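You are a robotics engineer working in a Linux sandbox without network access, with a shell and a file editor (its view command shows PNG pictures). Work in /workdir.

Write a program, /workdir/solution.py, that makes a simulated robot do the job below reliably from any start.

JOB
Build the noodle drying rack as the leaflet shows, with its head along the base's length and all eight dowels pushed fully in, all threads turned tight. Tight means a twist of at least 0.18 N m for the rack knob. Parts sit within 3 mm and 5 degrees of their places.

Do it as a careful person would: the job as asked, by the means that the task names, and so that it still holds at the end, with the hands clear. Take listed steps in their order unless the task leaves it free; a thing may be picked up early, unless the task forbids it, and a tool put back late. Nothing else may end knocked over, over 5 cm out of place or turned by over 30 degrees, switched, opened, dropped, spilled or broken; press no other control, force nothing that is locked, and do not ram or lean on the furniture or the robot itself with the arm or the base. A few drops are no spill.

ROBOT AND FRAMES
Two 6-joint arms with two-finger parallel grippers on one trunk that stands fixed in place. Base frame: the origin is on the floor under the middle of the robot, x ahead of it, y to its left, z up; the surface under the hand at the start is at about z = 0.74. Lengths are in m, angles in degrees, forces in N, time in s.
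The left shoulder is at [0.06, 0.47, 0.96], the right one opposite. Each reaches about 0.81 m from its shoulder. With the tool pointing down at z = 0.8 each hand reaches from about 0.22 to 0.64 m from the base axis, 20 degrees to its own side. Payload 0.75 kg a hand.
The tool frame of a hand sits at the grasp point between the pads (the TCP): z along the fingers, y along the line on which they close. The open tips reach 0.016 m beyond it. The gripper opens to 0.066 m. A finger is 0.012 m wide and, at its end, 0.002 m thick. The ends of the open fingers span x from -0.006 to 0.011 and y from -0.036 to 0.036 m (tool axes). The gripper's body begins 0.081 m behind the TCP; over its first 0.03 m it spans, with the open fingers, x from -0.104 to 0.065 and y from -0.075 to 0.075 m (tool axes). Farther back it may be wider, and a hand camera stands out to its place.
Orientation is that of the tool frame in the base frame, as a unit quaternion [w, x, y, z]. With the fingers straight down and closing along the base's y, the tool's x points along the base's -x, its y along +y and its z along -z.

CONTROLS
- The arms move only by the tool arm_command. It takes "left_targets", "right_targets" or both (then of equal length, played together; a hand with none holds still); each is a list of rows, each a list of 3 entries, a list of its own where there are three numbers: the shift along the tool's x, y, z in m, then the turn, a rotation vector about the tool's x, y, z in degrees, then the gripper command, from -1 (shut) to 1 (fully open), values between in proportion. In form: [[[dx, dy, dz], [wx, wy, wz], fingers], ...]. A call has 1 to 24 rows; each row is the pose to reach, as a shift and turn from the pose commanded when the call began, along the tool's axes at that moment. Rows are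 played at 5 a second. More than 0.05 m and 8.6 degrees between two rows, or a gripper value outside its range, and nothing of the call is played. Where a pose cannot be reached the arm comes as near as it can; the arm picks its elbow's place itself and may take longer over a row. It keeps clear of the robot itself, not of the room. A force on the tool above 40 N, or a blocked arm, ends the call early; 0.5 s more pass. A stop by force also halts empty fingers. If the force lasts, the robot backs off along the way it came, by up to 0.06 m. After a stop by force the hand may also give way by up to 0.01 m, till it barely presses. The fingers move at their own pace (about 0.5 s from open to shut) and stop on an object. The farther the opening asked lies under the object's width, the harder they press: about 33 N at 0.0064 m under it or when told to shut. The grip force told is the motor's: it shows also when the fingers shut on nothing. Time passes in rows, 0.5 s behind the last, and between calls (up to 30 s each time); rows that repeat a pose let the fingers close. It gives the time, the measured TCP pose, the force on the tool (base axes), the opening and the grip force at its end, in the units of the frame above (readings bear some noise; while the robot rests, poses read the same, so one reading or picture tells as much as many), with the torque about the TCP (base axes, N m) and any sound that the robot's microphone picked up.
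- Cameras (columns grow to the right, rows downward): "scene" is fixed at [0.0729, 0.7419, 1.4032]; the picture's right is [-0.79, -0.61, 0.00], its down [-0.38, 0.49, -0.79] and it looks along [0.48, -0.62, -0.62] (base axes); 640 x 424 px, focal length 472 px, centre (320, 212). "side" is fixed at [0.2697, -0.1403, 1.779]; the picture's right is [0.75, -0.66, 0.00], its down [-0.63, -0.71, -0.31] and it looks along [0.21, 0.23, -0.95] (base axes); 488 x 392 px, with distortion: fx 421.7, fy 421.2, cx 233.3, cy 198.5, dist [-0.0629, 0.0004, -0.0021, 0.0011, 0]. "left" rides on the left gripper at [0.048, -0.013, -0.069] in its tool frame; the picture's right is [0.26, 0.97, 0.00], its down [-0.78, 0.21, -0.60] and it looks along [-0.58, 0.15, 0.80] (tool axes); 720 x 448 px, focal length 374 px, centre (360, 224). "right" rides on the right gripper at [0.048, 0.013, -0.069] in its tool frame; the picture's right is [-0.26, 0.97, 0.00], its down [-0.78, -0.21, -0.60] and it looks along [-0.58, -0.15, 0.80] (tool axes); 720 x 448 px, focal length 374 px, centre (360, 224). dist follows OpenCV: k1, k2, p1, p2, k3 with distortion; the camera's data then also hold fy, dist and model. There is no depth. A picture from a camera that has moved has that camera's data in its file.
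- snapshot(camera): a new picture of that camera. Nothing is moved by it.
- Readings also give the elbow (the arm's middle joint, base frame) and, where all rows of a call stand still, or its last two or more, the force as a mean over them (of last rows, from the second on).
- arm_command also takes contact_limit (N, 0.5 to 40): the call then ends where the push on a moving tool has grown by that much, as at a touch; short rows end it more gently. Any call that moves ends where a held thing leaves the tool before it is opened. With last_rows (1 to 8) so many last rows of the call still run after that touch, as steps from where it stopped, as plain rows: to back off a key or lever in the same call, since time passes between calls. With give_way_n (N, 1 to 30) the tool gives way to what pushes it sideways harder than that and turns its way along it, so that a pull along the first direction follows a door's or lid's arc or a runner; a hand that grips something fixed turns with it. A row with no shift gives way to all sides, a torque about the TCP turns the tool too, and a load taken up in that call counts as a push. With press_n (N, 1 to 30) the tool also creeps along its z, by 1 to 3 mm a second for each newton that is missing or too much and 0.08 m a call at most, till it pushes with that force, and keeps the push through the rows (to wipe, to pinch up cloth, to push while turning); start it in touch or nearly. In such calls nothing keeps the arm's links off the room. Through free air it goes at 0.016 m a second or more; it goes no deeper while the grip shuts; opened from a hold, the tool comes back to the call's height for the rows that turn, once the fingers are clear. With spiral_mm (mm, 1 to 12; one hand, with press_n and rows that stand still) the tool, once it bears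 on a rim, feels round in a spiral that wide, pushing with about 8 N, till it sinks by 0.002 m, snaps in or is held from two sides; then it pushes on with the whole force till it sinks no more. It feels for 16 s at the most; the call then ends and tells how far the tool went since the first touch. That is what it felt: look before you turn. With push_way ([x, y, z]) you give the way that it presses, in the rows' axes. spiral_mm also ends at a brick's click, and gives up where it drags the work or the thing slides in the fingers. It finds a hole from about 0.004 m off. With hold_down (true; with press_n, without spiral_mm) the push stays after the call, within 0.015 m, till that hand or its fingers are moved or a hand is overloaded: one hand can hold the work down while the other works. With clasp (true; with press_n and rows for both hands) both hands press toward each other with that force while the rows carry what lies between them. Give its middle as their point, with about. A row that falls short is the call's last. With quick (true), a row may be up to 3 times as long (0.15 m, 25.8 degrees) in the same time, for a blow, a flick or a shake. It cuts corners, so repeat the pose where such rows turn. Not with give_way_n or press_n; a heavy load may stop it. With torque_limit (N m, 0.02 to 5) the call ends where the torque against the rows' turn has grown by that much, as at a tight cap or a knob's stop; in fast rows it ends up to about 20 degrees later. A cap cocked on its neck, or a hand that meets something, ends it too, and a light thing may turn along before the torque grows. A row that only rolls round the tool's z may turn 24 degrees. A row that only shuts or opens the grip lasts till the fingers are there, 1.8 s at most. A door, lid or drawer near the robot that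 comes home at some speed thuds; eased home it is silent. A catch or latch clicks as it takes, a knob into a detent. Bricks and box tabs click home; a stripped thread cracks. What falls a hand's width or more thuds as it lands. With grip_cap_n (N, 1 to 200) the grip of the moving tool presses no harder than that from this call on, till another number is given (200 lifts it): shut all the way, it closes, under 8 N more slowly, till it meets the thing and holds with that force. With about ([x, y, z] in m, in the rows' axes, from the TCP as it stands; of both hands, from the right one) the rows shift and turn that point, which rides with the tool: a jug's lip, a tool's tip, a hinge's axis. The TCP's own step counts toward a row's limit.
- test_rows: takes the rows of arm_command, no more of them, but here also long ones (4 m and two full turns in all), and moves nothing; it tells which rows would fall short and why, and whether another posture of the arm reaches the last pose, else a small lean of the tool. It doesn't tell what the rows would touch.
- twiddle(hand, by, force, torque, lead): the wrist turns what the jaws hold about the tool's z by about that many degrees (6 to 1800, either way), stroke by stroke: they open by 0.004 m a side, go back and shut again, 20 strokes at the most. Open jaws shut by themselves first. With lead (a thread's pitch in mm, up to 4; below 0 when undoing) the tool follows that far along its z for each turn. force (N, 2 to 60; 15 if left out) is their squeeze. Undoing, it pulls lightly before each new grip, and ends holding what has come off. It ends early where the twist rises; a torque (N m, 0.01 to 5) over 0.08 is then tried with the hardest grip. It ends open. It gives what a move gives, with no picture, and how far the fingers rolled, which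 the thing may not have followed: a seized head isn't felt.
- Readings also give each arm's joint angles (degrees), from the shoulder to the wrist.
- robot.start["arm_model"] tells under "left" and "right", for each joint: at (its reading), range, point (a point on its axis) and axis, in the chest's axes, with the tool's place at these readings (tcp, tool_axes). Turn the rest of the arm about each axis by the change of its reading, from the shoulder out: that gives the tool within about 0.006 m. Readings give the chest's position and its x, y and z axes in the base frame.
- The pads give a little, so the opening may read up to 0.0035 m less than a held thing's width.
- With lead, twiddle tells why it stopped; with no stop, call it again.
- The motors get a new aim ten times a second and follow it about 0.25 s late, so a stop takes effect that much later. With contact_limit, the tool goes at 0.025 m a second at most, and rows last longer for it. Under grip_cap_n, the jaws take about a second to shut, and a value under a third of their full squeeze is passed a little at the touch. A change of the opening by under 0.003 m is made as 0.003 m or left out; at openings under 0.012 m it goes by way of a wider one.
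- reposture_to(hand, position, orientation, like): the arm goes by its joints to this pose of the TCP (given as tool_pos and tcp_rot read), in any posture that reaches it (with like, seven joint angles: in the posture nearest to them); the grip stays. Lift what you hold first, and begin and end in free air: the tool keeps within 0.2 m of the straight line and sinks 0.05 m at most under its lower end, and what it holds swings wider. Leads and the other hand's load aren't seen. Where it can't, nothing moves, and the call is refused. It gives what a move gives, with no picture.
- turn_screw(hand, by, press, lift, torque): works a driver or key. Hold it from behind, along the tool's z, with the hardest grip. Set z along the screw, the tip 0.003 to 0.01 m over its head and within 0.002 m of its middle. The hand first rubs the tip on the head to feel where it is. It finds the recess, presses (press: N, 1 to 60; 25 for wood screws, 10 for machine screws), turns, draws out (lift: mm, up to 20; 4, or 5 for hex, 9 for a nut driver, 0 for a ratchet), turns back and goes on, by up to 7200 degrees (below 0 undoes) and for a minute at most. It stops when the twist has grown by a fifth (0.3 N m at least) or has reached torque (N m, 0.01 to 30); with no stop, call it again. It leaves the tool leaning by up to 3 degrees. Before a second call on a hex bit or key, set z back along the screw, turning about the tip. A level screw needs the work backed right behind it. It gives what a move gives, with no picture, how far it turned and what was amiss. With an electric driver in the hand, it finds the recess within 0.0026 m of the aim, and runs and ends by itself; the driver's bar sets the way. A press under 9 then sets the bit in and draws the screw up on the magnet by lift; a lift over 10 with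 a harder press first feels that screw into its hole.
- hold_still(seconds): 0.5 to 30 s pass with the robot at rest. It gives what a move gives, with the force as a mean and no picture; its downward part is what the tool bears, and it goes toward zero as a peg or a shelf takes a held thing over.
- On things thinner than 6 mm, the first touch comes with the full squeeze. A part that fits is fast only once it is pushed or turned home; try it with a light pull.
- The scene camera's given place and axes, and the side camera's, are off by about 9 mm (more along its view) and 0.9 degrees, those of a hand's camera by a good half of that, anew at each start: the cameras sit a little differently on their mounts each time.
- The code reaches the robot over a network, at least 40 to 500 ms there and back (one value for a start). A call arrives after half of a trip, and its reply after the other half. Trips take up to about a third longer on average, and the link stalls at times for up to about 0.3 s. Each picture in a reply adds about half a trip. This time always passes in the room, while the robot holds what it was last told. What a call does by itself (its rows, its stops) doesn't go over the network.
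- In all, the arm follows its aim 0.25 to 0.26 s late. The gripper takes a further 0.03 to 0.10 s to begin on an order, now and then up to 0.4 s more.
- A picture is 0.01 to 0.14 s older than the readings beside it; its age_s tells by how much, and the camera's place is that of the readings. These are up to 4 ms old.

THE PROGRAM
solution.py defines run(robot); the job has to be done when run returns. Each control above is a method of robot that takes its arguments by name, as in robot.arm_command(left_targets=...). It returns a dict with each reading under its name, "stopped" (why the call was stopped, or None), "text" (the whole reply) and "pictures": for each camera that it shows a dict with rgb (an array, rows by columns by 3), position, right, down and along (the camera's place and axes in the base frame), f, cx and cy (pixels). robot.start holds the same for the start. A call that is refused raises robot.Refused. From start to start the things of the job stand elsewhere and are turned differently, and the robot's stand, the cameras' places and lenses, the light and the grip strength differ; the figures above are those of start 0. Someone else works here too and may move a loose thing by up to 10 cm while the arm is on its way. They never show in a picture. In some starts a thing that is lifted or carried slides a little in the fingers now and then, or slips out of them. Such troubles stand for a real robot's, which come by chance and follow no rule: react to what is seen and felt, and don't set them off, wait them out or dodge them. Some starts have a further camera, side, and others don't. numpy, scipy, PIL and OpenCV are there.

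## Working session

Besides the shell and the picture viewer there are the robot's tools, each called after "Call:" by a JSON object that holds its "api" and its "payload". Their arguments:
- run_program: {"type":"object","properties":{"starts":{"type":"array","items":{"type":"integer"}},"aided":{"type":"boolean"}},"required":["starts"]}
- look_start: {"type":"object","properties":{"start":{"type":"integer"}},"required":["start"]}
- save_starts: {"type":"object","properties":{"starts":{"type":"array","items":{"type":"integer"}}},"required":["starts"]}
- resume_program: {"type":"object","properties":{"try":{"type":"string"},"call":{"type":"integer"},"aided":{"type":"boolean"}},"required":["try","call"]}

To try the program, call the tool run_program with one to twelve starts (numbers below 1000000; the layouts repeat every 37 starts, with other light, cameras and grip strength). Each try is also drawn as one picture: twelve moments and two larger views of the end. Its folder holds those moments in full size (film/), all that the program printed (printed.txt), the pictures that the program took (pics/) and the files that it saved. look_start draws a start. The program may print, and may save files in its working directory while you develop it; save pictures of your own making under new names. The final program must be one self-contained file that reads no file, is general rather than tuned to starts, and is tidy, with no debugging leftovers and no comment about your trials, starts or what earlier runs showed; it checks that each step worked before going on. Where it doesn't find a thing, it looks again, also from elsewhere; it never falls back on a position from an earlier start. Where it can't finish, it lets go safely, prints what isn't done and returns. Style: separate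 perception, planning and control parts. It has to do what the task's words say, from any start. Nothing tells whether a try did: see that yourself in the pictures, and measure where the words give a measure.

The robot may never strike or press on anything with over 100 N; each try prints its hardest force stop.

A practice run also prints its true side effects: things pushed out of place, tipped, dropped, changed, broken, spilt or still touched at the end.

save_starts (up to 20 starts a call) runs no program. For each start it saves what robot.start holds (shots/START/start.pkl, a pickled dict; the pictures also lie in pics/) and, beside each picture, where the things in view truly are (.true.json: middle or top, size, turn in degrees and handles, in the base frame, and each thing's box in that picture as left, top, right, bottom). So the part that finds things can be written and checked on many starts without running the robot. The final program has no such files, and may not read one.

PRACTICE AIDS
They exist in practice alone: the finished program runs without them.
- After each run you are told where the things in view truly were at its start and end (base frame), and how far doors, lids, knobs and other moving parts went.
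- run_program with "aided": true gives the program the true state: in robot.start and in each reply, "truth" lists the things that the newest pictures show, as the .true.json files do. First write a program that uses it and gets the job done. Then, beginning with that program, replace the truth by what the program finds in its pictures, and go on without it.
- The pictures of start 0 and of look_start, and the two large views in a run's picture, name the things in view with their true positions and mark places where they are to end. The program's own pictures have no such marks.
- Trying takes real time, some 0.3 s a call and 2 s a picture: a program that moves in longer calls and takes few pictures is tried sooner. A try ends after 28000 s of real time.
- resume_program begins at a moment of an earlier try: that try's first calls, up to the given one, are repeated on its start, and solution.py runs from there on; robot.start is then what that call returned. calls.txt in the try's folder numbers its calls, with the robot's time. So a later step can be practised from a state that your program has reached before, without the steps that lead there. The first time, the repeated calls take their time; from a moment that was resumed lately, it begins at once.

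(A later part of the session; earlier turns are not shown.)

```bash
cd /workdir/dev; cat src/c_vision.py src/d_survey.py
```

```text
# ================================================================================ perception

TABLE, WOOD = 4, 5
OUTLINE, CREASE, SHADOWED = range(3)


def soft(x):
    """A smooth step from 0 to 1."""
    return 0.5 + 0.5 * np.tanh(x / 2)


def materials(rgb):
    """How much each colour looks like PINE, WALNUT, RED, DARK, TABLE and any WOOD."""
    L = np.log(rgb + 8)
    warm, yellow, bright = L[..., 0] - L[..., 1], L[..., 1] - L[..., 2], rgb.max(-1)
    table = soft((0.15 * yellow - 0.053 - warm) / 0.015) * soft((yellow - 0.1) / 0.02) * soft((bright - 36) / 4)
    red = soft((warm - yellow - 0.25) / 0.04)
    washed_out = np.maximum(bright - 210, 0) / 330
    wood = soft((warm + washed_out - 0.165) / 0.015) * soft((yellow - 0.2) / 0.02) * (1 - red)
    pine = soft((yellow - warm - 0.08) / 0.03)
    dark = soft((55 - bright) / 5) * soft((0.15 - warm) / 0.02) * (1 - table)
    return np.stack([wood * pine, wood * (1 - pine), red, dark, table, wood], -1)


class Camera:
    """A hand's camera. Its colour cast is evened out by the green of the table."""

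    def __init__(self, arm):
        self.arm, self.casts = arm, []

    def view(self):
        picture = self.arm.picture()
        sample = np.log(cv2.blur(picture['rgb'].astype(np.float32), (5, 5))[::4, ::4].reshape(-1, 3) + 8)
        green = sample[(sample[:, 0] < sample[:, 1] - 0.03) & (sample[:, 2] < sample[:, 1] - 0.11)
                       & (sample[:, 1] > 4.2)]
        if len(green) > 0.08 * len(sample):
            self.casts.append(np.median(green - green[:, 1:2], 0) - (-0.125, 0, -0.22))
        return View(self.arm, picture, np.median(self.casts or [np.zeros(3)], 0))


class View:
    """A picture, with the camera's pose as the arm's calibration gives it."""

    def __init__(self, arm, picture, cast):
        self.rgb = np.maximum((picture['rgb'] + 8.0) * np.exp(-cast) - 8, 0).astype(np.float32)
        self.f, self.centre = picture['f'], np.array([picture['cx'], picture['cy']]) - 0.5
        self.size = np.array(self.rgb.shape[1::-1])
        self.arm, self.motors, self.hand = arm, arm.motors(), hand_shape(arm.gap())
        self.looks = materials(cv2.GaussianBlur(self.rgb, (0, 0), 0.8)).astype(np.float32)
        self.relocate()

    def relocate(self):
        self.T = self.arm.kin.forward(self.motors + self.arm.offsets) @ self.arm.mount

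    def own_hand(self):
        return [(self.hand, self.T @ inv(self.arm.mount))]

    def project(self, points):
        local = (points - self.T[:3, 3]) @ self.T[:3, :3]
        return self.centre + self.f * local[..., :2] / np.maximum(local[..., 2:], 1e-3)

    def rays(self, uv):
        return np.c_[(uv - self.centre) / self.f, np.ones(len(uv))] @ self.T[:3, :3].T

    def within(self, uv, border=3):
        return ((uv > border) & (uv < self.size - 1 - border)).all(-1)

    def sample(self, uv, image=None):
        uv = uv.astype(np.float32)
        return cv2.remap(self.rgb if image is None else image, uv[..., 0], uv[..., 1], cv2.INTER_LINEAR,
                         borderMode=cv2.BORDER_REPLICATE)

    def material_map(self, material, blur):
        return cv2.GaussianBlur(np.ascontiguousarray(self.looks[..., material]), (0, 0), blur)

    def unhidden(self, scene):
        """A mask of the pixels in which neither the hand nor the scene's things show."""
        columns, rows = self.size // 8
        uv = np.column_stack(grid(np.arange(rows), np.arange(columns))[::-1]) * 8 + 3.5
        free = np.isinf(cast([*scene, *self.own_hand()], self.T[:3, 3], self.rays(uv))[0])
        return cv2.resize(free.reshape(rows, columns).astype(np.float32), tuple(self.size)) ** 3

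    def shows(self, points, scene=()):
        """Which points lie in the picture with nothing in front of them."""
        eye = self.T[:3, 3]
        return (self.within(self.project(points)) & ((points - eye) @ self.T[:3, 2] > 0.02)
                & (cast([*scene, *self.own_hand()], eye, unit(points - eye))[0] > norm(points - eye) - 0.004))


def cast(scene, origin, rays):
    """How far each ray runs till it meets one of the (shape, pose) pairs, and the material met."""
    nearest, met = np.full(len(rays), np.inf), np.full(len(rays), -1)
    for shape, T in scene:
        t, material = shape.cast((origin - T[:3, 3]) @ T[:3, :3], rays @ T[:3, :3])
        nearer = t < nearest
        nearest[nearer], met[nearer] = t[nearer], material[nearer]
    return nearest, met


def visible_edges(view, shape, T, scene, border=3):
    """The edge points that the view should show: their places, their outward normals in the
    picture, what kind of edge each makes there, their material and the material beyond."""
    E, eye = shape.edges, view.T[:3, 3]
    E = np.vstack([E, E[E[:, 13] == TUBE] * np.r_[np.ones(12), -1, 1, 1]])
    points, (along, n1, n2) = apply(T, E[:, :3]), (E[:, i:i + 3] @ T[:3, :3].T for i in (3, 6, 9))
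    rounding, kind, material = E[:, 12], E[:, 13], E[:, 14].astype(int)
    back = unit(eye - points)
    facing1, facing2 = dot(n1, back), dot(n2, back)
    outward = unit(np.cross(along, back))
    outward *= np.select([kind == TUBE, kind == MOUTH], [np.sign(rounding), np.sign(dot(outward, n2))],
                         np.sign(dot(outward, n1 + n2) + 1e-9))[:, None]
    crease = (kind == CORNER) & (facing1 > 0.12) & (facing2 > 0.12)
    points = points + np.abs(rounding)[:, None] * np.where(crease[:, None], unit(n1 + n2), outward)
    shown = crease | (kind == TUBE) | np.where(kind == MOUTH, facing1 > 0.25, facing1 * facing2 < 0)
    uv, depth = view.project(points), (points - eye) @ view.T[:3, 2]
    shown &= view.within(uv, border) & (depth > 0.02) & (np.abs(dot(along, back)) < 0.985)
    points, uv, depth = points[shown], uv[shown], depth[shown]
    normals = unit(view.project(points + 1e-4 * along[shown]) - uv)[:, ::-1] * (-1, 1)
    normals *= np.sign(dot(normals, view.project(points + 1e-4 * outward[shown]) - uv))[:, None]
    scene = scene + view.own_hand()
    inner = cast(scene, eye, view.rays(uv - 2 * normals))
    outer = cast(scene, eye, view.rays(uv + 2.5 * normals))
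    material, kind = material[shown], kind[shown]
    free = (inner[0] > depth - 0.012) & (outer[0] > depth - 0.012) & (inner[1] == material)
    same = outer[1] == material
    mode = np.select([same & (kind == MOUTH), same | crease[shown]], [SHADOWED, CREASE], OUTLINE)
    return points[free], normals[free], mode[free], material[free], outer[1][free]


def find_edges(view, uv, normals, mode, material, beyond, reach):
    """How far along its normal the best matching edge lies from each point, and how sure that is."""
    rows, tangents = np.arange(len(uv)), normals[:, None, ::-1] * (-1, 1)

    def profiles(steps):
        return sum(view.sample(uv[:, None] + steps[..., None] * normals[:, None] + side * tangents)
                   for side in (-1.5, 0, 1.5)) / 3

    def inner(values):
        return (values[:, 1:-7] + values[:, 2:-6]) / 2

    def outer(values):
        return (values[:, 6:-2] + values[:, 7:-1]) / 2

    step = max(1.0, reach / 12)
    steps = np.arange(-np.ceil(reach / step) - 4, np.ceil(reach / step) + 5) * step
    colours = profiles(steps[None])
    looks, L = materials(colours), np.log(colours + 8)
    own = looks[rows, :, np.where((material == RED) | np.isin(beyond, (PINE, WALNUT)) & (mode == OUTLINE),
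                                  material, WOOD)]
    change = L[:, 5:-3] - L[:, 3:-5]
    strength = np.sqrt(change.mean(-1) ** 2 + 6 * (change[..., 0] - change[..., 1]) ** 2
                       + 2 * (change[..., 1] - change[..., 2]) ** 2)
    darker = inner(L.mean(-1)) - outer(L.mean(-1))
    unhidden = 1 - outer(looks[..., DARK]) * (beyond != DARK)[:, None]
    paler = ((material == PINE) & (beyond == WALNUT)) * 1 - ((material == WALNUT) & (beyond == PINE))
    two_woods = inner(looks[..., WOOD]) * outer(looks[..., WOOD]) * paler[:, None] * darker / 0.6
    glare = 0.45 * inner(1 - looks[..., RED:].sum(-1)) * (reach <= 4)
    score = strength / (strength + 0.12) * np.choose(mode[:, None], [
        np.clip(np.max([inner(own) - outer(own), two_woods, glare], 0), 0, 1) * unhidden,
        inner(own) * outer(own) * np.clip(np.abs(darker) / 0.15, 0, 1) * (reach <= 4),
        inner(own) * np.clip(darker / 0.25, 0, 1) * (change.mean(-1) < 0)])
    best = (score * np.exp(-0.5 * (steps[4:-4] / reach) ** 2)).argmax(1)
    fine = steps[4:-4][best, None] + np.arange(-8, 9) * step / 2
    colours = profiles(fine)
    slope = dot(colours[:, 2:] - colours[:, :-2], unit(colours[:, 12:15].mean(1) - colours[:, 2:5].mean(1))[:, None])
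    peak = slope[:, 4:-4].argmax(1) + 4
    weights = np.clip(slope - slope[rows, peak, None] / 2, 1e-6, None) * (np.abs(np.arange(15) - peak[:, None]) <= 3)
    return dot(weights, fine[:, 1:-1]) / weights.sum(1), score[rows, best]


def doubt(metres, degrees, axes=np.eye(3), pivot=np.zeros(3)):
    """A covariance for nudges of a pose, from standard deviations along and about some axes.
    The turns are about a pivot, given from the pose's origin."""
    R = np.kron(np.eye(2), axes)
    R[:3, 3:] = np.radians(np.cross(pivot, axes.T)).T
    return R @ np.diag(np.r_[np.broadcast_to(metres, 3), np.broadcast_to(degrees, 3)] ** 2) @ R.T


class Body:
    """A thing's pose while it is being fitted: what was expected and what the pictures say."""

    def __init__(self, shape, expected, covariance, first_guess=None):
        self.shape, self.expected, self.information = shape, expected, inv(covariance)
        self.T, self.covariance = expected if first_guess is None else first_guess, covariance
        self.matched = self.shown = 0
        self.crosswise = []

    def confirmed(self, least=12, share=0.55):
        return self.matched >= max(least, share * self.shown)

    def ends_found(self, share=0.65):
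        """Enough of the edges across its length are where they should be."""
        return sum(self.crosswise) >= share * len(self.crosswise) - 1

    def unmoved(self):
        return self.confirmed(0) and self.ends_found(0.35) and norm(difference(self.T, self.expected)[:3]) < 0.007


def fit(views, bodies, scenery=(), reaches=(20, 12, 8, 6, 4, 3, 3)):
    """Moves the bodies till their edges lie on those in the pictures. The first view is the
    reference; the others may give a little, as two arms never quite agree."""
    givers = [Body(None, view.T, doubt(0.002, 0.3) * (1 if i else 1e-6)) for i, view in enumerate(views)]
    unknowns = givers + list(bodies)
    for reach in reaches:
        scene = [(body.shape, body.T) for body in bodies] + list(scenery)
        matches = []
        for (i, view), (j, body) in product(enumerate(views), enumerate(bodies, len(views))):
            points, normals, mode, *kinds = visible_edges(view, body.shape, body.T, scene)
            if len(points):
                uv = view.project(points)
                offset, sureness = find_edges(view, uv, normals, mode, *kinds, reach)
                weight = np.clip((sureness - 0.15) / 0.4, 0, 1) * np.where(mode == CREASE, 0.3, 1)
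                matches.append((i, j, apply(inv(body.T), points), uv + normals * offset[:, None], normals,
                                weight, mode != CREASE))
        for scale in np.maximum(reach / np.arange(3, 7), 0.7):
            H, g = np.zeros((len(unknowns), 6, len(unknowns), 6)), np.zeros((len(unknowns), 6))
            for i, unknown in enumerate(unknowns):
                H[i, :, i] = unknown.information
                g[i] = unknown.information @ difference(unknown.expected, unknown.T)
                unknown.matched, unknown.shown, unknown.crosswise = 0, 0, []
            for i, j, local, found, normals, weight, telling in matches:
                view, body = views[i], unknowns[j]
                points = apply(body.T, local)
                seen = apply(inv(view.T), points)
                miss = dot(found - view.project(points), normals)
                push = (np.c_[normals, -dot(normals, seen[:, :2]) / seen[:, 2]] * view.f / seen[:, 2:]) @ view.T[:3, :3].T
                J = {k: sign * np.c_[push, np.radians(np.cross(points - T[:3, 3], push))]
                     for k, sign, T in ((i, -1, view.T), (j, 1, body.T))}
                tolerance = np.maximum(1.5, body.shape.tolerance * view.f / seen[:, 2])
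                spread = np.maximum(scale, tolerance / 2)
                robust = weight / (1 + (miss / spread) ** 2) ** 2 / (2 * spread) ** 2
                for a in J:
                    g[a] += J[a].T @ (robust * miss)
                    for b in J:
                        H[a, :, b] += (J[a].T * robust) @ J[b]
                matched = telling & (weight > 0.2) & (np.abs(miss) < tolerance)
                body.matched, body.shown = body.matched + matched.sum(), body.shown + telling.sum()
                body.crosswise += list(matched[telling & (np.abs(unit(push) @ body.T[:3, 0]) > 0.1)])
            covariance = inv(H.reshape(g.size, g.size))
            for i, (unknown, x) in enumerate(zip(unknowns, (covariance @ g.ravel()).reshape(-1, 6))):
                unknown.T, unknown.covariance = nudged(unknown.T, x), covariance[6 * i:6 * i + 6, 6 * i:6 * i + 6]
            for view, giver in zip(views, givers):
                view.T = giver.T
    for view, giver in zip(views, givers):
        view.T = giver.expected
    return bodies


def agreement(bodies):
    return sum(2 * body.matched - body.shown for body in bodies)


def search(views, shape, expected, covariance, scenery=()):
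    """A rough pose, within the given doubt, at which the shape's outline suits the pictures."""
    random = np.random.default_rng(0)
    mean, spread, information = np.zeros(6), covariance, inv(covariance)
    for blur in (10, 7, 5, 3.5, 2.5, 2):
        T = nudged(expected, mean)
        tries = random.multivariate_normal(mean, spread, 1200, method='eigh')
        poses = nudged(expected, tries)
        score = -0.15 * dot(tries @ information, tries)
        for view in views:
            points, normals, mode, material, beyond = visible_edges(view, shape, T, [(shape, T), *scenery], -60)
            for look, chosen in ((material[:1], (material == RED) | np.isin(beyond, (PINE, WALNUT))),
                                 ([WOOD], (material != RED) & ~np.isin(beyond, (PINE, WALNUT)))):
                k = np.flatnonzero(chosen & (mode == OUTLINE))[::1 + len(points) // 100]
                if len(k):
                    uv = view.project(apply(poses, apply(inv(T), points[k])))
                    image = view.material_map(look[0], blur / 2)
                    beside = view.sample(uv + blur * normals[k], image + 0.7 * view.material_map(DARK, blur / 2))
                    step = view.sample(uv - blur * normals[k], image) - beside
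                    score += (np.maximum(step, 0) * view.within(uv)).sum(1)
        elite = tries[np.argsort(-score)[:25]]
        mean, spread = elite[:8].mean(0), 1.5 * np.cov(elite.T) + 0.002 * covariance
    return nudged(expected, mean)


CELL = 0.004
MAP_X, MAP_Y = np.arange(0.16, 0.95, CELL), np.arange(-0.68, 0.68, CELL)
PROBE_HEIGHTS = {BASE: (0.005, 0.032), POST: (0.005, 0.025), HEAD: (0.003, 0.028), KNOB: (0.004, 0.02),
                 DOWEL: (0.004, 0.008), REST: (0.002, 0.006), LEAFLET: (0.002, 0.006)}
MISTAKABLE = {POST: pose(spin(2, (0, 180)), [(0, 0, 0), (-0.017, 0, 0)]), REST: turns(2, (0, 90)),
              BASE: turns(2, (0, 90))}


def ground_plan(views, shape, scenery, raised=0.0):
    """For each cell of the table: 1 where the shape's material stands, -1 where the ground is bare.
    Without a shape, all that is not table counts."""
    total, weights = 0, 0.3
    cells = np.column_stack(grid(MAP_X, MAP_Y, [TABLE_Z + raised])).reshape(len(MAP_X), -1, 3)
    for view in views:
        pine, walnut, red, dark, table, wood = np.moveaxis(view.looks, -1, 0)
        material = {KNOB: red, DOWEL: pine, LEAFLET: 1 - table - dark - wood - red, None: 1 - table}.get(shape, wood)
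        maps = np.dstack([material, table + walnut * (shape is DOWEL), view.unhidden(scenery)])
        maps = cv2.copyMakeBorder(maps, 1, 1, 1, 1, cv2.BORDER_CONSTANT)
        filled, bare, seen = np.moveaxis([view.sample(view.project(cells + height * EZ) + 1, maps)
                                          for height in PROBE_HEIGHTS.get(shape, [0])], -1, 0)
        away = cells - view.T[:3, 3]
        weight = seen.min(0) * (away[..., 2] / dot(away, away)) ** 2
        total, weights = total + weight * (filled.min(0) - bare.max(0)), weights + weight
    return (total / weights).astype(np.float32)


def table_front(views, scenery):
    """The table's near edge, as a pose whose x axis points onto the table."""
    columns = np.flatnonzero(np.abs(MAP_Y) < 0.45)
    off_table = ground_plan(views, None, scenery).cumsum(0)
    x, yaw = grid(np.arange(0.19, 0.42, CELL), np.arange(-3, 3.1, 0.5))
    rows = np.searchsorted(MAP_X, x[:, None] - np.radians(yaw)[:, None] * MAP_Y[columns])
    best = off_table[rows, columns].sum(1).argmax()
    return level(x[best] + CELL, 0, TABLE_Z, yaw[best])


def footprint_template(shape, yaw):
    """Weights that add up what lies under a shape's footprint and take off what lies around it."""
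    half = max(norm(corner[:2]) for box in shape.boxes for corner in box) + 0.02
    steps = np.arange(-int(half / CELL), int(half / CELL) + 1) * CELL
    points = (np.column_stack(grid(steps, steps, [0])) @ spin(2, yaw))[:, :2]
    outside = np.min([np.maximum(low[:2] - points, points - high[:2]).max(1) for low, high in shape.boxes], 0)
    inner, outer = np.clip(-outside / CELL + 0.3, 0, 1), (outside > 0.003) & (outside < 0.016)
    return (inner / inner.sum() - outer / outer.sum()).reshape(len(steps), -1).astype(np.float32) / 2


def likely_poses(views, shape, scenery=(), count=3, least=0.45, raised=0.0):
    """The best places for a shape on the table, or raised above it, each with its score."""
    plan, z = ground_plan(views, shape, scenery, raised), TABLE_Z + raised + MIDDLE_HEIGHT[shape]
    yaws = {KNOB: [0], LEAFLET: np.arange(-40, 41, 4), POST: np.arange(0, 360, 4)}.get(shape, np.arange(0, 180, 4))
    scores = np.array([cv2.filter2D(plan, -1, footprint_template(shape, yaw), borderType=cv2.BORDER_CONSTANT)
                       for yaw in yaws])
    best, turn, found = scores.max(0), scores.argmax(0), []
    while len(found) < count and best.max() > least:
        i, j = np.unravel_index(best.argmax(), best.shape)
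        found.append((best[i, j], level(MAP_X[i], MAP_Y[j], z, yaws[turn[i, j]])))
        best[np.hypot(*np.meshgrid(MAP_Y - MAP_Y[j], MAP_X - MAP_X[i])) < (0.025 if shape is DOWEL else 0.07)] = -1
    return found


def lying_doubt(metres, degrees):
    return doubt((metres, metres, 0.0015), (0.4, 0.4, degrees))


def fit_lying(views, shape, T, scenery):
    """Fits a shape that lies on the table near a pose; a rest is fitted with its dowels."""
    body = Body(shape, T, lying_doubt(0.008, 0.01 if shape is KNOB else 5))
    bodies = [body] + [Body(DOWEL, T @ place, doubt((0.008, 0.008, 0.0015), (0.01, 0.4, 5), T[:3, :3]))
                       for place in DOWELS_ON_REST if shape is REST]
    return fit(views, bodies, scenery, reaches=(12, 8, 6, 4, 3, 3))


def best_views(views, T, scenery, count=4):
    """The views that show the most of what lies around a pose, from near by."""
    points = T[:3, 3] + SIGNS * (0.05, 0.05, 0) + 0.02 * EZ
    worth = np.array([view.shows(points, scenery).mean() / norm(view.T[:3, 3] - T[:3, 3]) ** 2 for view in views])
    return [views[i] for i in np.argsort(-worth)[:count] if worth[i] > 0]


def identify(views, shape, scenery, count):
    """Up to `count` things of a shape that lie on the table, as fitted bodies."""
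    found = []
    for _, T in likely_poses(views, shape, scenery, count + 2):
        nearest = best_views(views, T, scenery)
        fits = [fit_lying(nearest, shape, T @ turn, scenery) for turn in MISTAKABLE.get(shape, [np.eye(4)])]
        body = max(fits, key=agreement)[0]
        if body.confirmed() and len(found) < count:
            found.append(body)
    return found


class Sighting:
    """A thing's pose as one picture shows it, for calibration."""

    def __init__(self, view, thing, scenery, metres, degrees):
        eye = view.T[:3, 3] - thing.T[:3, 3]
        body = Body(thing.shape, thing.T, doubt(0.015, 3, pivot=eye))
        if metres > 0.002:
            body.T = search([view], thing.shape, thing.T, doubt(metres, degrees, pivot=eye), scenery)
        fit([view], [body], scenery, reaches=(12, 6, 4, 3, 3) if metres > 0.002 else (4, 3, 3))
        self.view, self.thing, self.good = view, thing, body.confirmed(40, 0.7)
        self.seen = inv(view.T) @ body.T
        self.whiten = inv(np.linalg.cholesky(body.covariance + doubt(0.0003, 0.07, pivot=eye)))


def calibrate(arms, sightings):
    """Finds the joints' offsets, the cameras' mounts and the poses of the sighted things that
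    make all sightings agree. Returns how far each sighting is off, in standard deviations."""
    things = list(dict.fromkeys(sighting.thing for sighting in sightings))
    starts = np.array([thing.T for thing in things])
    by_arm = np.array([arms.index(sighting.view.arm) for sighting in sightings])
    of_thing = [things.index(sighting.thing) for sighting in sightings]
    motors, seen, whiten = (np.array(values) for values in zip(*[
        (sighting.view.motors, sighting.seen, sighting.whiten) for sighting in sightings]))
    scales = np.r_[np.tile([2.5] * 6 + [0.004] * 3 + [0.35] * 3, len(arms)), np.tile([0.05, 0.05, 10], len(things))]

    def unpack(x):
        of_arms, of_things = np.split(x * scales, [12 * len(arms)])
        nudges = np.insert(of_things.reshape(-1, 3), [2, 2, 2], 0, 1)
        return [(y[:6], nudged(CAMERA_MOUNT[arm.side], y[6:]))
                for arm, y in zip(arms, of_arms.reshape(-1, 12))], nudged(starts, nudges)

    def misses(x):
        models, poses = unpack(x)
        cameras = np.array([arm.kin.forward(motors + offsets) @ mount for arm, (offsets, mount) in zip(arms, models)])
        off = difference(cameras[by_arm, range(len(seen))] @ seen, poses[of_thing])
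        return (whiten @ off[..., None])[..., 0]

    x, weights = np.zeros(len(scales)), np.full(len(seen), 0.3)
    for tolerance in (20, 10, 5, 4, 4):
        x = least_squares(lambda x: np.r_[(misses(x) * weights[:, None]).ravel(), x], x, method='lm', max_nfev=600).x
        weights = 1 / (1 + (norm(misses(x)) / tolerance) ** 2)
    models, poses = unpack(x)
    for arm, (offsets, mount) in zip(arms, models):
        arm.offsets, arm.mount = offsets, mount
    for thing, T in zip(things, poses):
        thing.T = T
    return norm(misses(x))


def calibrate_on(world, views, things, metres, degrees):
    """Calibrates the arms on the things that the views show. Tells whether they all agree."""
    sightings = [Sighting(view, thing, world.scenery([thing]), metres, degrees) for view, thing in product(views, things)
                 if view.shows(thing.T[None, :3, 3])[0] and norm(view.T[:3, 3] - thing.T[:3, 3]) < 0.6]
    sightings = [sighting for sighting in sightings if sighting.good]
    if not sightings:
        return False
    agreeing = [sighting.view.arm for sighting, off in zip(sightings, calibrate(world.arms, sightings)) if off < 6]
    for view in views:
        view.relocate()
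    return len(agreeing) > 0.7 * len(sightings) and min(map(agreeing.count, world.arms)) >= 4


def find_on_rest(world, views, rest):
    """Looks for dowels in the places of a rest that are not known to be taken."""
    known = [thing for thing in world.on_rest(rest) if thing not in world.lost]
    scenery = world.scenery([rest, *known])
    body, *dowels = fit_lying(best_views(views, rest.T, scenery), REST, rest.T, scenery)
    for dowel in dowels if body.confirmed() else ():
        T = levelled(dowel.T, MIDDLE_HEIGHT[REST] + DOWELS_ON_REST[0, 2, 3])
        taken = any(norm(thing.T[:3, 3] - T[:3, 3]) < 0.025 for thing in known)
        if dowel.confirmed() and world.missing(DOWEL) and not taken:
            world.place(DOWEL, T)


def find_stray_dowel(world, views):
    """Looks for a dowel that has fallen: on the table, on a rest or on other dowels, level or not."""
    scenery, found = world.scenery(), []

    def shows_as_new(view, T):
        eye, axis = view.T[:3, 3], apply(T, DOWEL.balls()[:, :3])
        behind_or_before = cast([(shape, T) for shape, T in scenery if shape is DOWEL], eye, axis - eye)[1] == PINE
        return (view.shows(axis, scenery) & ~behind_or_before).mean() > 0.5

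    for raised in (0, 0.011, 0.022, 0.033):
        for _, T in likely_poses(views, DOWEL, world.scenery(world.all(REST)), 3, 0.2, raised):
            nearest, covariance = best_views(views, T, scenery), doubt((0.015, 0.003, 0.005), (0.01, 6, 4), T[:3, :3])
            for guess in (T, search(nearest, DOWEL, T, covariance, scenery)):
                body, = fit(nearest, [Body(DOWEL, T, covariance, guess)], scenery, reaches=(8, 6, 4, 3, 3))
                if body.confirmed(30) and body.ends_found(0.4) and sum(shows_as_new(view, body.T) for view in nearest) > 1:
                    found.append([body])
    for body, in sorted(found, key=agreement)[-1:]:
        world.place(DOWEL, body.T)


def find_missing(world, views):
    """Looks in the views for the things that the world lacks."""
    for shape in filter(world.missing, world.COUNTS):
        if shape is LEAFLET:
            for _, T in likely_poses(views, LEAFLET, world.scenery(), 1, 0.25):
                world.place(LEAFLET, T)
        elif shape is DOWEL:
            for rest in world.all(REST):
                if rest not in world.lost:
                    find_on_rest(world, views, rest)
            for _ in range(min(world.missing(DOWEL), 2)):
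                find_stray_dowel(world, views)
        else:
            for body in identify(views, shape, world.scenery(), world.missing(shape)):
                world.place(shape, levelled(body.T, MIDDLE_HEIGHT[shape]))


def expected_body(thing):
    """A thing with the doubt that it is subject to, in a hand or at rest."""
    if thing.holder:
        return Body(thing.shape, thing.T, doubt((0.004, 0.001, 0.004), (1, 4, 1), thing.holder.tool()[:3, :3]))
    leaning = thing.shape is DOWEL and abs(thing.T[2, 0]) > 0.04
    return Body(thing.shape, thing.T if leaning else straightened(thing.T), doubt((0.005, 0.005, 0.003), (0.7, 0.7, 3)))


def measure(world, views, things, hands=()):
    """Fits things in close views, once from where they are expected and once after a rough search
    for the first two. A held thing whose ends are not found may have slid along its length, which
    is tried too. Gives the bodies that suit the pictures best."""
    scenery = world.scenery(things) + list(hands)
    direct, searched = ([expected_body(thing) for thing in things] for _ in range(2))
    for body in searched[:2]:
        others = [(other.shape, other.T) for other in searched if other is not body]
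        body.T = search(views, body.shape, body.T, 2 * body.covariance, scenery + others)
    fits = [max((fit(views, bodies, scenery) for bodies in (direct, searched)), key=agreement)]
    for i, body in enumerate(fits[0]):
        for slid in (-0.016, -0.008, 0.008, 0.016) if things[i].holder and not body.ends_found() else ():
            bodies = [expected_body(thing) for thing in things]
            bodies[i].T = bodies[i].expected = bodies[i].T @ pose(p=slid * EX)
            if sum(fit(views, bodies, scenery)[i].crosswise) > 1.3 * sum(body.crosswise) + 2:
                fits.append(bodies)
    return max(fits, key=agreement)


def stand_out(world, views, seat):
    """How far the dowel that sticks in a seat is short of home; None if the views do not tell."""
    home = seat.place()
    mouth = seat.leading_end(seat.depth) - home[:3, 3]
    covariance = doubt((0.01, 0.0001, 0.0001), (0.01, 1.5, 1.5), home[:3, :3], mouth)
    scenery = world.scenery([seat.part])
    guesses = (home, search(views, DOWEL, home, covariance, scenery))
    body, = max((fit(views, [Body(DOWEL, home, covariance, T)], scenery) for T in guesses), key=agreement)
    if body.confirmed() and seat.way @ body.covariance[:3, :3] @ seat.way < 0.002 ** 2:
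        return seat.offset(body.T)[0]
    return None
```

```bash
cd /workdir/dev; sed -n 1,330p src/e_planning.py
```

```text
# ================================================================================ planning

class Kinematics:
    """A six-joint arm with a spherical wrist, measured from the robot's arm model."""
    USED = [0, 1, 3, 4, 5, 6]
    STRAIGHTEST_ELBOW = 19.0

    def __init__(self, start, side):
        model = start['arm_model'][side]
        chest = np.array(start['chest position'])
        points = np.array(model['point'])[self.USED] + chest
        upper = points[2] - points[1]
        self.shoulder = points[1]
        self.sense = np.sign(model['axis'][0][2])
        self.upper, self.fore = norm(upper), norm(points[4] - points[2])
        self.hand = norm(np.array(model['tcp']) + chest - points[4])
        ahead = spin(2, self.sense * model['at'][0]) @ EX
        self.crank = np.degrees(np.arctan2(upper @ ahead, upper[2])) - model['at'][1]
        self.limits = np.array(model['range'], float)[self.USED]
        self.limits[2] = self.STRAIGHTEST_ELBOW, 150.0

    def chain(self, q):
        """The tool's pose, the elbow and the wrist."""
        q = np.moveaxis(np.asarray(q, float), -1, 0)
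        waist = spin(2, self.sense * q[0])
        elbow = self.shoulder + self.upper * (waist @ spin(1, q[1] + self.crank))[..., 2]
        R = waist @ spin(1, q[1] + q[2])
        wrist = elbow + self.fore * R[..., 2]
        R = R @ spin(2, self.sense * q[3]) @ spin(1, q[4]) @ spin(2, self.sense * q[5])
        return pose(R, wrist + self.hand * R[..., 2]), elbow, wrist

    def forward(self, q):
        return self.chain(q)[0]

    def inverse(self, T, near=np.zeros(6)):
        """Joint angles for tool poses, with the wrist turned as `near` has it. For a pose that
        is too far the arm is stretched straight, which lies outside the limits."""
        w = T[..., :3, 3] - self.hand * T[..., :3, 2] - self.shoulder
        cosine = np.clip((dot(w, w) - self.upper ** 2 - self.fore ** 2) / (2 * self.upper * self.fore), -1, 1)
        bend = np.arccos(cosine)
        lift = np.arctan2(norm(w[..., :2]), w[..., 2]) - np.arctan2(
            self.fore * np.sin(bend), self.upper + self.fore * cosine)
        M = np.swapaxes(spin(2, bearing(w)) @ spin(1, np.degrees(lift + bend)), -1, -2) @ T[..., :3, :3]
        twist = wrap(self.sense * bearing(M[..., :2, 2]) - near[3])
        flip = np.abs(twist) > 90
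        roll = self.sense * bearing(M[..., 2, :2] * [-1, 1]) + 180 * flip
        return np.stack([self.sense * bearing(w), np.degrees(lift) - self.crank, np.degrees(bend) + self.crank,
                         near[3] + wrap(twist, 180), angle_between(M[..., 2], EZ) * np.where(flip, -1, 1),
                         near[5] + wrap(roll - near[5])], -1)

    def room(self, q):
        """Degrees left to the nearest joint limit."""
        return np.minimum(q - self.limits[:, 0], self.limits[:, 1] - q).min(-1)

    def strain(self, q):
        """A cost that grows toward a stretched elbow, a straight wrist and the joint limits."""
        room = self.room(q)
        short = [(50 - q[..., 2]) / 15, (22 - np.abs(q[..., 4])) / 10, (15 - room) / 10,
                 (np.abs(q[..., 3]) - 60) / 20, (np.abs(q[..., 5]) - 110) / 50]
        return np.where(room > 2, (np.maximum(short, 0) ** 2).sum(0), np.inf)

    def jacobian(self, q):
        """The TCP's shift and turn (six columns) for a degree of each joint (six rows)."""
        return difference(self.forward(q + 0.01 * np.eye(6)), self.forward(q)) / 0.01

    def overhang(self, q):
        """A measure of the weight that the shoulder bears."""
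        T, elbow, wrist = self.chain(q)
        out = spin(2, self.sense * q[0]) @ EX
        return (0.85 * elbow + 0.95 * wrist + 0.45 * T[:3, 3] - 2.25 * self.shoulder) @ out

    def balls(self, q, carried):
        """The centres and radii of spheres that cover the arm and the spheres that its tool carries."""
        T, elbow, wrist = self.chain(q)
        links = [self.shoulder + (elbow - self.shoulder) * s for s in (0.6, 0.8, 1)]
        links += [elbow + (wrist - elbow) * s for s in (0.17, 0.34, 0.51, 0.68, 0.85)]
        radii = np.r_[[0.065] * 3, [0.045] * 5, carried[:, 3]]
        return np.concatenate([np.stack(links, -2), apply(T, carried[:, :3])], -2), radii


DECK = ((-0.5, -0.7, 0.0), (0.19, 0.7, 0.85))
PILLAR = ((-0.5, -0.2, 0.0), (0.0, 0.2, 2.0))
SIDE_BOUNDS = [((-1, 0.73, 0), (2, 2, 2)), ((-1, -2, 0), (2, -0.73, 2))]


class Clearance:
    """Tells for joint angles how far an arm, with its load, stays from everything else."""
    FAR = 0.045

    def __init__(self, arm, world, gap=None, loaded=True, alone=False):
        self.kin = arm.kin
        self.carried = self.cover(arm, world, gap, loaded)
        boxes = [(np.eye(4), box) for box in (DECK, PILLAR, *SIDE_BOUNDS, *world.keep_out())]
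        boxes += [(inv(thing.T), box) for thing in world.things if thing.holder is None for box in thing.shape.boxes]
        self.frames = np.array([frame for frame, _ in boxes])
        corners = np.array([box for _, box in boxes], float)
        self.centres, self.halves = corners.mean(1), (corners[:, 1] - corners[:, 0]) / 2
        outlines = apply(inv(self.frames), self.centres[:, None] + SIGNS * self.halves[:, None])
        self.lows, self.highs = outlines.min(1), outlines.max(1)
        other = world.other(arm)
        self.other = None if alone else other.kin.balls(other.joints(), self.cover(other, world, None, True))

    @staticmethod
    def cover(arm, world, gap, loaded):
        balls = [hand_balls(arm.gap() if gap is None else gap, arm.side)]
        for thing in world.things:
            if loaded and thing.holder is arm:
                load = thing.shape.balls()
                balls.append(np.c_[apply(thing.local, load[:, :3]), load[:, 3]])
        return np.vstack(balls)

    def lowest(self, q):
        centres, radii = self.kin.balls(np.array(q), self.carried)
        return (centres[..., 2] - radii).min()

    def __call__(self, q, floor=TABLE_Z):
        centres, radii = self.kin.balls(np.atleast_2d(q), self.carried)
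        free = np.minimum(centres[..., 2] - floor - radii, self.FAR)
        reach = radii[:, None] + self.FAR
        near = ((centres.min(0) - reach < self.highs[:, None]) & (centres.max(0) + reach > self.lows[:, None])).all(-1)
        for k in np.flatnonzero(near.any(1)):
            beyond = np.abs(apply(self.frames[k], centres[:, near[k]]) - self.centres[k]) - self.halves[k]
            apart = norm(np.maximum(beyond, 0)) + np.minimum(beyond.max(-1), 0)
            free[:, near[k]] = np.minimum(free[:, near[k]], apart - radii[near[k]])
        if self.other is not None:
            points, (others, sizes) = centres.reshape(-1, 3), self.other
            squared = dot(points, points)[:, None] - 2 * points @ others.T + dot(others, others)
            apart = (np.sqrt(np.maximum(squared, 0)) - sizes).min(1) - 0.012
            free = np.minimum(free, apart.reshape(free.shape) - radii)
        return free.min(-1)


def rate(arm, poses, clearance=None, least=0.002, wanted=0.01):
    """A cost for each tool pose; infinite where the arm cannot take it or would touch something."""
    q = arm.kin.inverse(poses.reshape(-1, 4, 4))
    cost = arm.kin.strain(q - arm.offsets)
    usable = np.flatnonzero(np.isfinite(cost)) if clearance else []
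    for i in range(0, len(usable), 200):
        k = usable[i:i + 200]
        free = clearance(q[k])
        cost[k] += np.where(free < least, np.inf, 2 * np.maximum(wanted - free, 0) / (wanted - least))
    return cost.reshape(poses.shape[:-2])


SWEEP_PER_DEGREE = np.radians([0.75, 0.75, 0.5, 0.22, 0.28, 0.13])


def ways_out(arm, q):
    """Postures in which the tool has been drawn back, raised, or both."""
    tool = arm.kin.forward(q)
    behind = unit(tool[:3, 2] * (1, 1, 0) - tool[:3, 0] * (1, 1, 0))
    back, up = grid((0, 0.05, 0.11), (0, 0.05, 0.11, 0.2))
    return arm.kin.inverse(shifted(tool, np.outer(up, EZ) - np.outer(back, behind))[1:], q)


def plan_route(arm, clearance, goal):
    """Corner postures of a free way to the goal, found in a lazily checked road map. It stays
    above the height of loose things, since they may have been moved."""
    start, wanted = arm.joints(), 0.025
    floor = np.clip(clearance.lowest([start, goal]) - 0.012, TABLE_Z, TABLE_Z + 0.03)
    ends = clearance([start, goal], floor) - 0.003

    def free(q):
        near_ends = [end + 0.08 * norm((q - at) * SWEEP_PER_DEGREE) for end, at in zip(ends, (start, goal))]
        return clearance(q, floor) > np.minimum(np.minimum(*near_ends), wanted)

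    def passable(a, b):
        return free(np.linspace(a, b, int(norm((b - a) * SWEEP_PER_DEGREE) / 0.012) + 2)).all()

    if passable(start, goal):
        return [goal]
    random = np.random.default_rng(0)
    exits = np.vstack([ways_out(arm, start), ways_out(arm, goal), park_posture(arm)])
    for count, wanted in ((30, wanted), (200, wanted), (300, wanted / 2)):
        between = start + (goal - start) * np.clip(random.uniform(-0.3, 1.3, (count, 1)), 0, 1)
        nodes = np.vstack([exits, between + random.uniform(0.1, 1.2, (count, 1)) * random.normal(
            (0, -12, 0, 0, 0, 0), (18, 15, 20, 15, 20, 15), (count, 6))])
        nodes = np.vstack([start, goal, nodes[(arm.kin.room(nodes - arm.offsets) > 3) & free(nodes)]])
        lengths = norm((nodes[:, None] - nodes) * SWEEP_PER_DEGREE) + 0.05
        checked = set()
        for _ in range(100 + count):
            before = dijkstra(lengths, indices=1, return_predecessors=True)[1]
            if before[0] < 0:
                break
            way = [0]
            while way[-1] != 1:
                way.append(before[way[-1]])
            for a, b in zip(way, way[1:]):
                if (a, b) not in checked and not passable(nodes[a], nodes[b]):
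                    lengths[[node for node in (a, b) if node > 1]] += 0.03
                    lengths[a, b] = lengths[b, a] = np.inf
                    break
                checked.add((a, b))
            else:
                return list(nodes[way[1:]])
    raise NoPlan(f'the {arm.side} arm finds no free way')


def park_posture(arm):
    return np.array([arm.kin.sense * np.sign(arm.kin.shoulder[1]) * 8, -25, 105, 0, 85, 0])


def view_poses(arm, centre, heading, dip, distance, angle, lean):
    """Tool poses from which the hand's camera sees a point, `angle` off the fingers' direction."""
    R = hand_axes(heading, 90 - dip - angle, lean)
    sight = unit(spin(1, -angle) @ EZ - 8 * arm.mount[1, 3] * EY)
    offset = sight * np.asarray(distance)[..., None] + arm.mount[:3, 3]
    return pose(R, centre - (R @ offset[..., None])[..., 0])


def plan_overviews(arm, world, centre, count, taken=()):
    """Postures that look at a point of the table and differ, as much as they can, from one
    another and from those already taken."""
    poses = view_poses(arm, centre, *grid(np.arange(-100, 101, 20), (40, 55, 70, 85), (0.3, 0.35, 0.4),
                                          (24, 30), (-25, 0, 25)))
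    q = arm.kin.inverse(poses[rate(arm, poses, Clearance(arm, world, FULL_GAP), 0.03, 0.04) < 1.5])
    if not len(q):
        return []

    def apart(others):
        return norm((q - np.array(others)[:, None]) / (0.5, 0.7, 1, 1, 1, 2))

    chosen = [] if len(taken) else [q[apart(q).mean(0).argmin()]]
    while len(chosen) < count:
        chosen.append(q[apart([*taken, *chosen]).min(0).argmax()])
    order = [arm.joints()]
    while chosen:
        order.append(chosen.pop(norm((np.array(chosen) - order[-1]) * SWEEP_PER_DEGREE).argmin()))
    return order[1:]


def plan_close_view(arm, world, centre, subjects, across, distance=0.18):
    """A posture from which the hand's camera sees much of the subjects around a point, looking as
    squarely as it can across the given directions. Also gives its line of sight."""
    poses = view_poses(arm, centre, *grid(np.arange(-135, 136, 15), (15, 25, 35, 50, 65, 80),
                                          distance * np.array([1, 1.25, 1.6]), (22,), (-20, 0, 20)))
    cameras, q = poses @ arm.mount, arm.kin.inverse(poses)
    sights = centre - cameras[:, :3, 3]
    cost = (rate(arm, poses) + 3 * ((unit(sights) @ np.transpose(across)) ** 2).sum(1) + 2 * norm(sights) / distance
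            + 1.5 * norm((q - arm.joints()) * SWEEP_PER_DEGREE))
    order = np.argsort(cost)[:np.isfinite(cost).sum()]
    clearance, fingers, marks = Clearance(arm, world, FULL_GAP), hand_shape(FULL_GAP), []
    for subject in subjects:
        points = apply(subject.T, subject.shape.edges[:, :3])
        points = points[norm(points - centre) < 0.1]
        near = [thing for thing in world.things if norm(thing.T[:3, 3] - centre) < 0.25 and thing is not subject]
        marks.append((points[::1 + len(points) // 30], [(t.shape, t.T) for t in near] + world.other(arm).hand()))
    rated = [(np.inf, 0)]
    for i in order:
        if cost[i] > min(rated)[0] - 1 and len(rated) > 5:
            break
        free, eye = clearance(q[i])[0], cameras[i, :3, 3]
        if free > 0.015:
            total = cost[i] + max(0.04 - free, 0) / 0.025
            for points, scene in marks:
                local = apply(inv(cameras[i]), points)
                reached = cast(scene + [(fingers, poses[i])], eye, unit(points - eye))[0]
                shown = (np.abs(local[:, :2]) < local[:, 2:] * (0.9, 0.56)).all(1) & (reached > norm(points - eye))
                total += 7 * (1 - shown.mean()) ** 2
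            rated.append((total, i))
    for _, i in sorted(rated[1:])[:5]:
        with suppress(NoPlan):
            plan_route(arm, clearance, q[i])
            return q[i], unit(sights[i])
    raise NoPlan(f'the {arm.side} hand finds no place to look from')


STAND_OFF, LIFT = 0.08, 0.06 * EZ
Grasp = namedtuple('Grasp', 'cost arm thing grip turn hold')


def hold_costs(arm, grip, poses, away, world=None):
    """The cost of each hold (last axis) on a part at each of the poses: for coming with open
    fingers, for holding it there and for taking it `away`. Without a world, only reach counts."""
    tools = poses[..., None, :, :] @ grip.holds
    near, far = world and Clearance(arm, world, grip.opening, False, True), world and Clearance(
        arm, world, FULL_GAP, False, True)
    return (rate(arm, tools, near, 0.001, 0.006) + 0.3 * rate(arm, backed(tools, STAND_OFF), far, 0.008, 0.02)
            + 0.5 * rate(arm, shifted(tools, away)))


def pick_costs(arm, thing, world, grips=GRIPS):
    """The cost of each of a thing's turns (rows) with each hold (columns)."""
    grip = grips[thing.shape]
    rolled = angle_between(grip.alike[:, :3, 2], EZ) / 40 if thing.shape is DOWEL else np.zeros(len(grip.alike))
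    return hold_costs(arm, grip, thing.T @ grip.alike, LIFT, world) + grip.costs + rolled[:, None] ** 2


def least_pick_cost(world, thing):
    return min(pick_costs(arm, thing, world).min() for arm in world.arms)


def seating_costs(arm, seat, world=None):
    """The cost of each hold for bringing a part into a seat."""
    costs = hold_costs(arm, GRIPS[seat.shape], seat.place() @ seat.alike, -seat.hover * seat.way, world).min(0)
    return costs + (0 if arm.side in seat.sides else np.inf)


def plan_grasp(world, thing, seat):
    """The best arm and hold for bringing a thing to a seat."""
    grasps, grip = [], GRIPS[thing.shape]
    for arm in world.arms:
        cost = pick_costs(arm, thing, world) + seating_costs(arm, seat, world)
        i, j = np.unravel_index(cost.argmin(), cost.shape)
        grasps.append(Grasp(cost[i, j], arm, thing, grip, grip.alike[i], grip.holds[j]))
    best = min(grasps, key=lambda grasp: grasp.cost)
    if best.cost == np.inf:
        raise NoPlan(f'no arm can both take the {thing.name} and fit it')
    return best


def fetching_cost(world, dowel, seat):
    """For taking a dowel with the arm that fits it, else by way of a free spot."""
    own, other = sorted(world.arms, key=lambda arm: arm.side not in seat.sides)
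    for toll, arm, grips in ((0, own, GRIPS), (15, other, GRIPS), (40, own, ROUGH_GRIPS), (40, other, ROUGH_GRIPS)):
        cost = pick_costs(arm, dowel, world, grips).min()
        if cost < 15 + toll:
            return toll + cost
    return 100


def plan_dowels(world, seats):
    """Shares out the loose dowels among seats that are filled in this order: each fitted dowel
    stands in the way of later picks. Gives the whole cost and the dowel for the first seat."""
    dowels, costs = world.loose(DOWEL), []
    for i, seat in enumerate(seats):
        then = world.imagined(extra=[Thing(DOWEL, earlier.place()) for earlier in seats[:i]])
        costs.append([fetching_cost(then, dowel, seat) for dowel in dowels])
    costs = np.array(costs)
    costs[0, costs[0] == 100] = 1000
```

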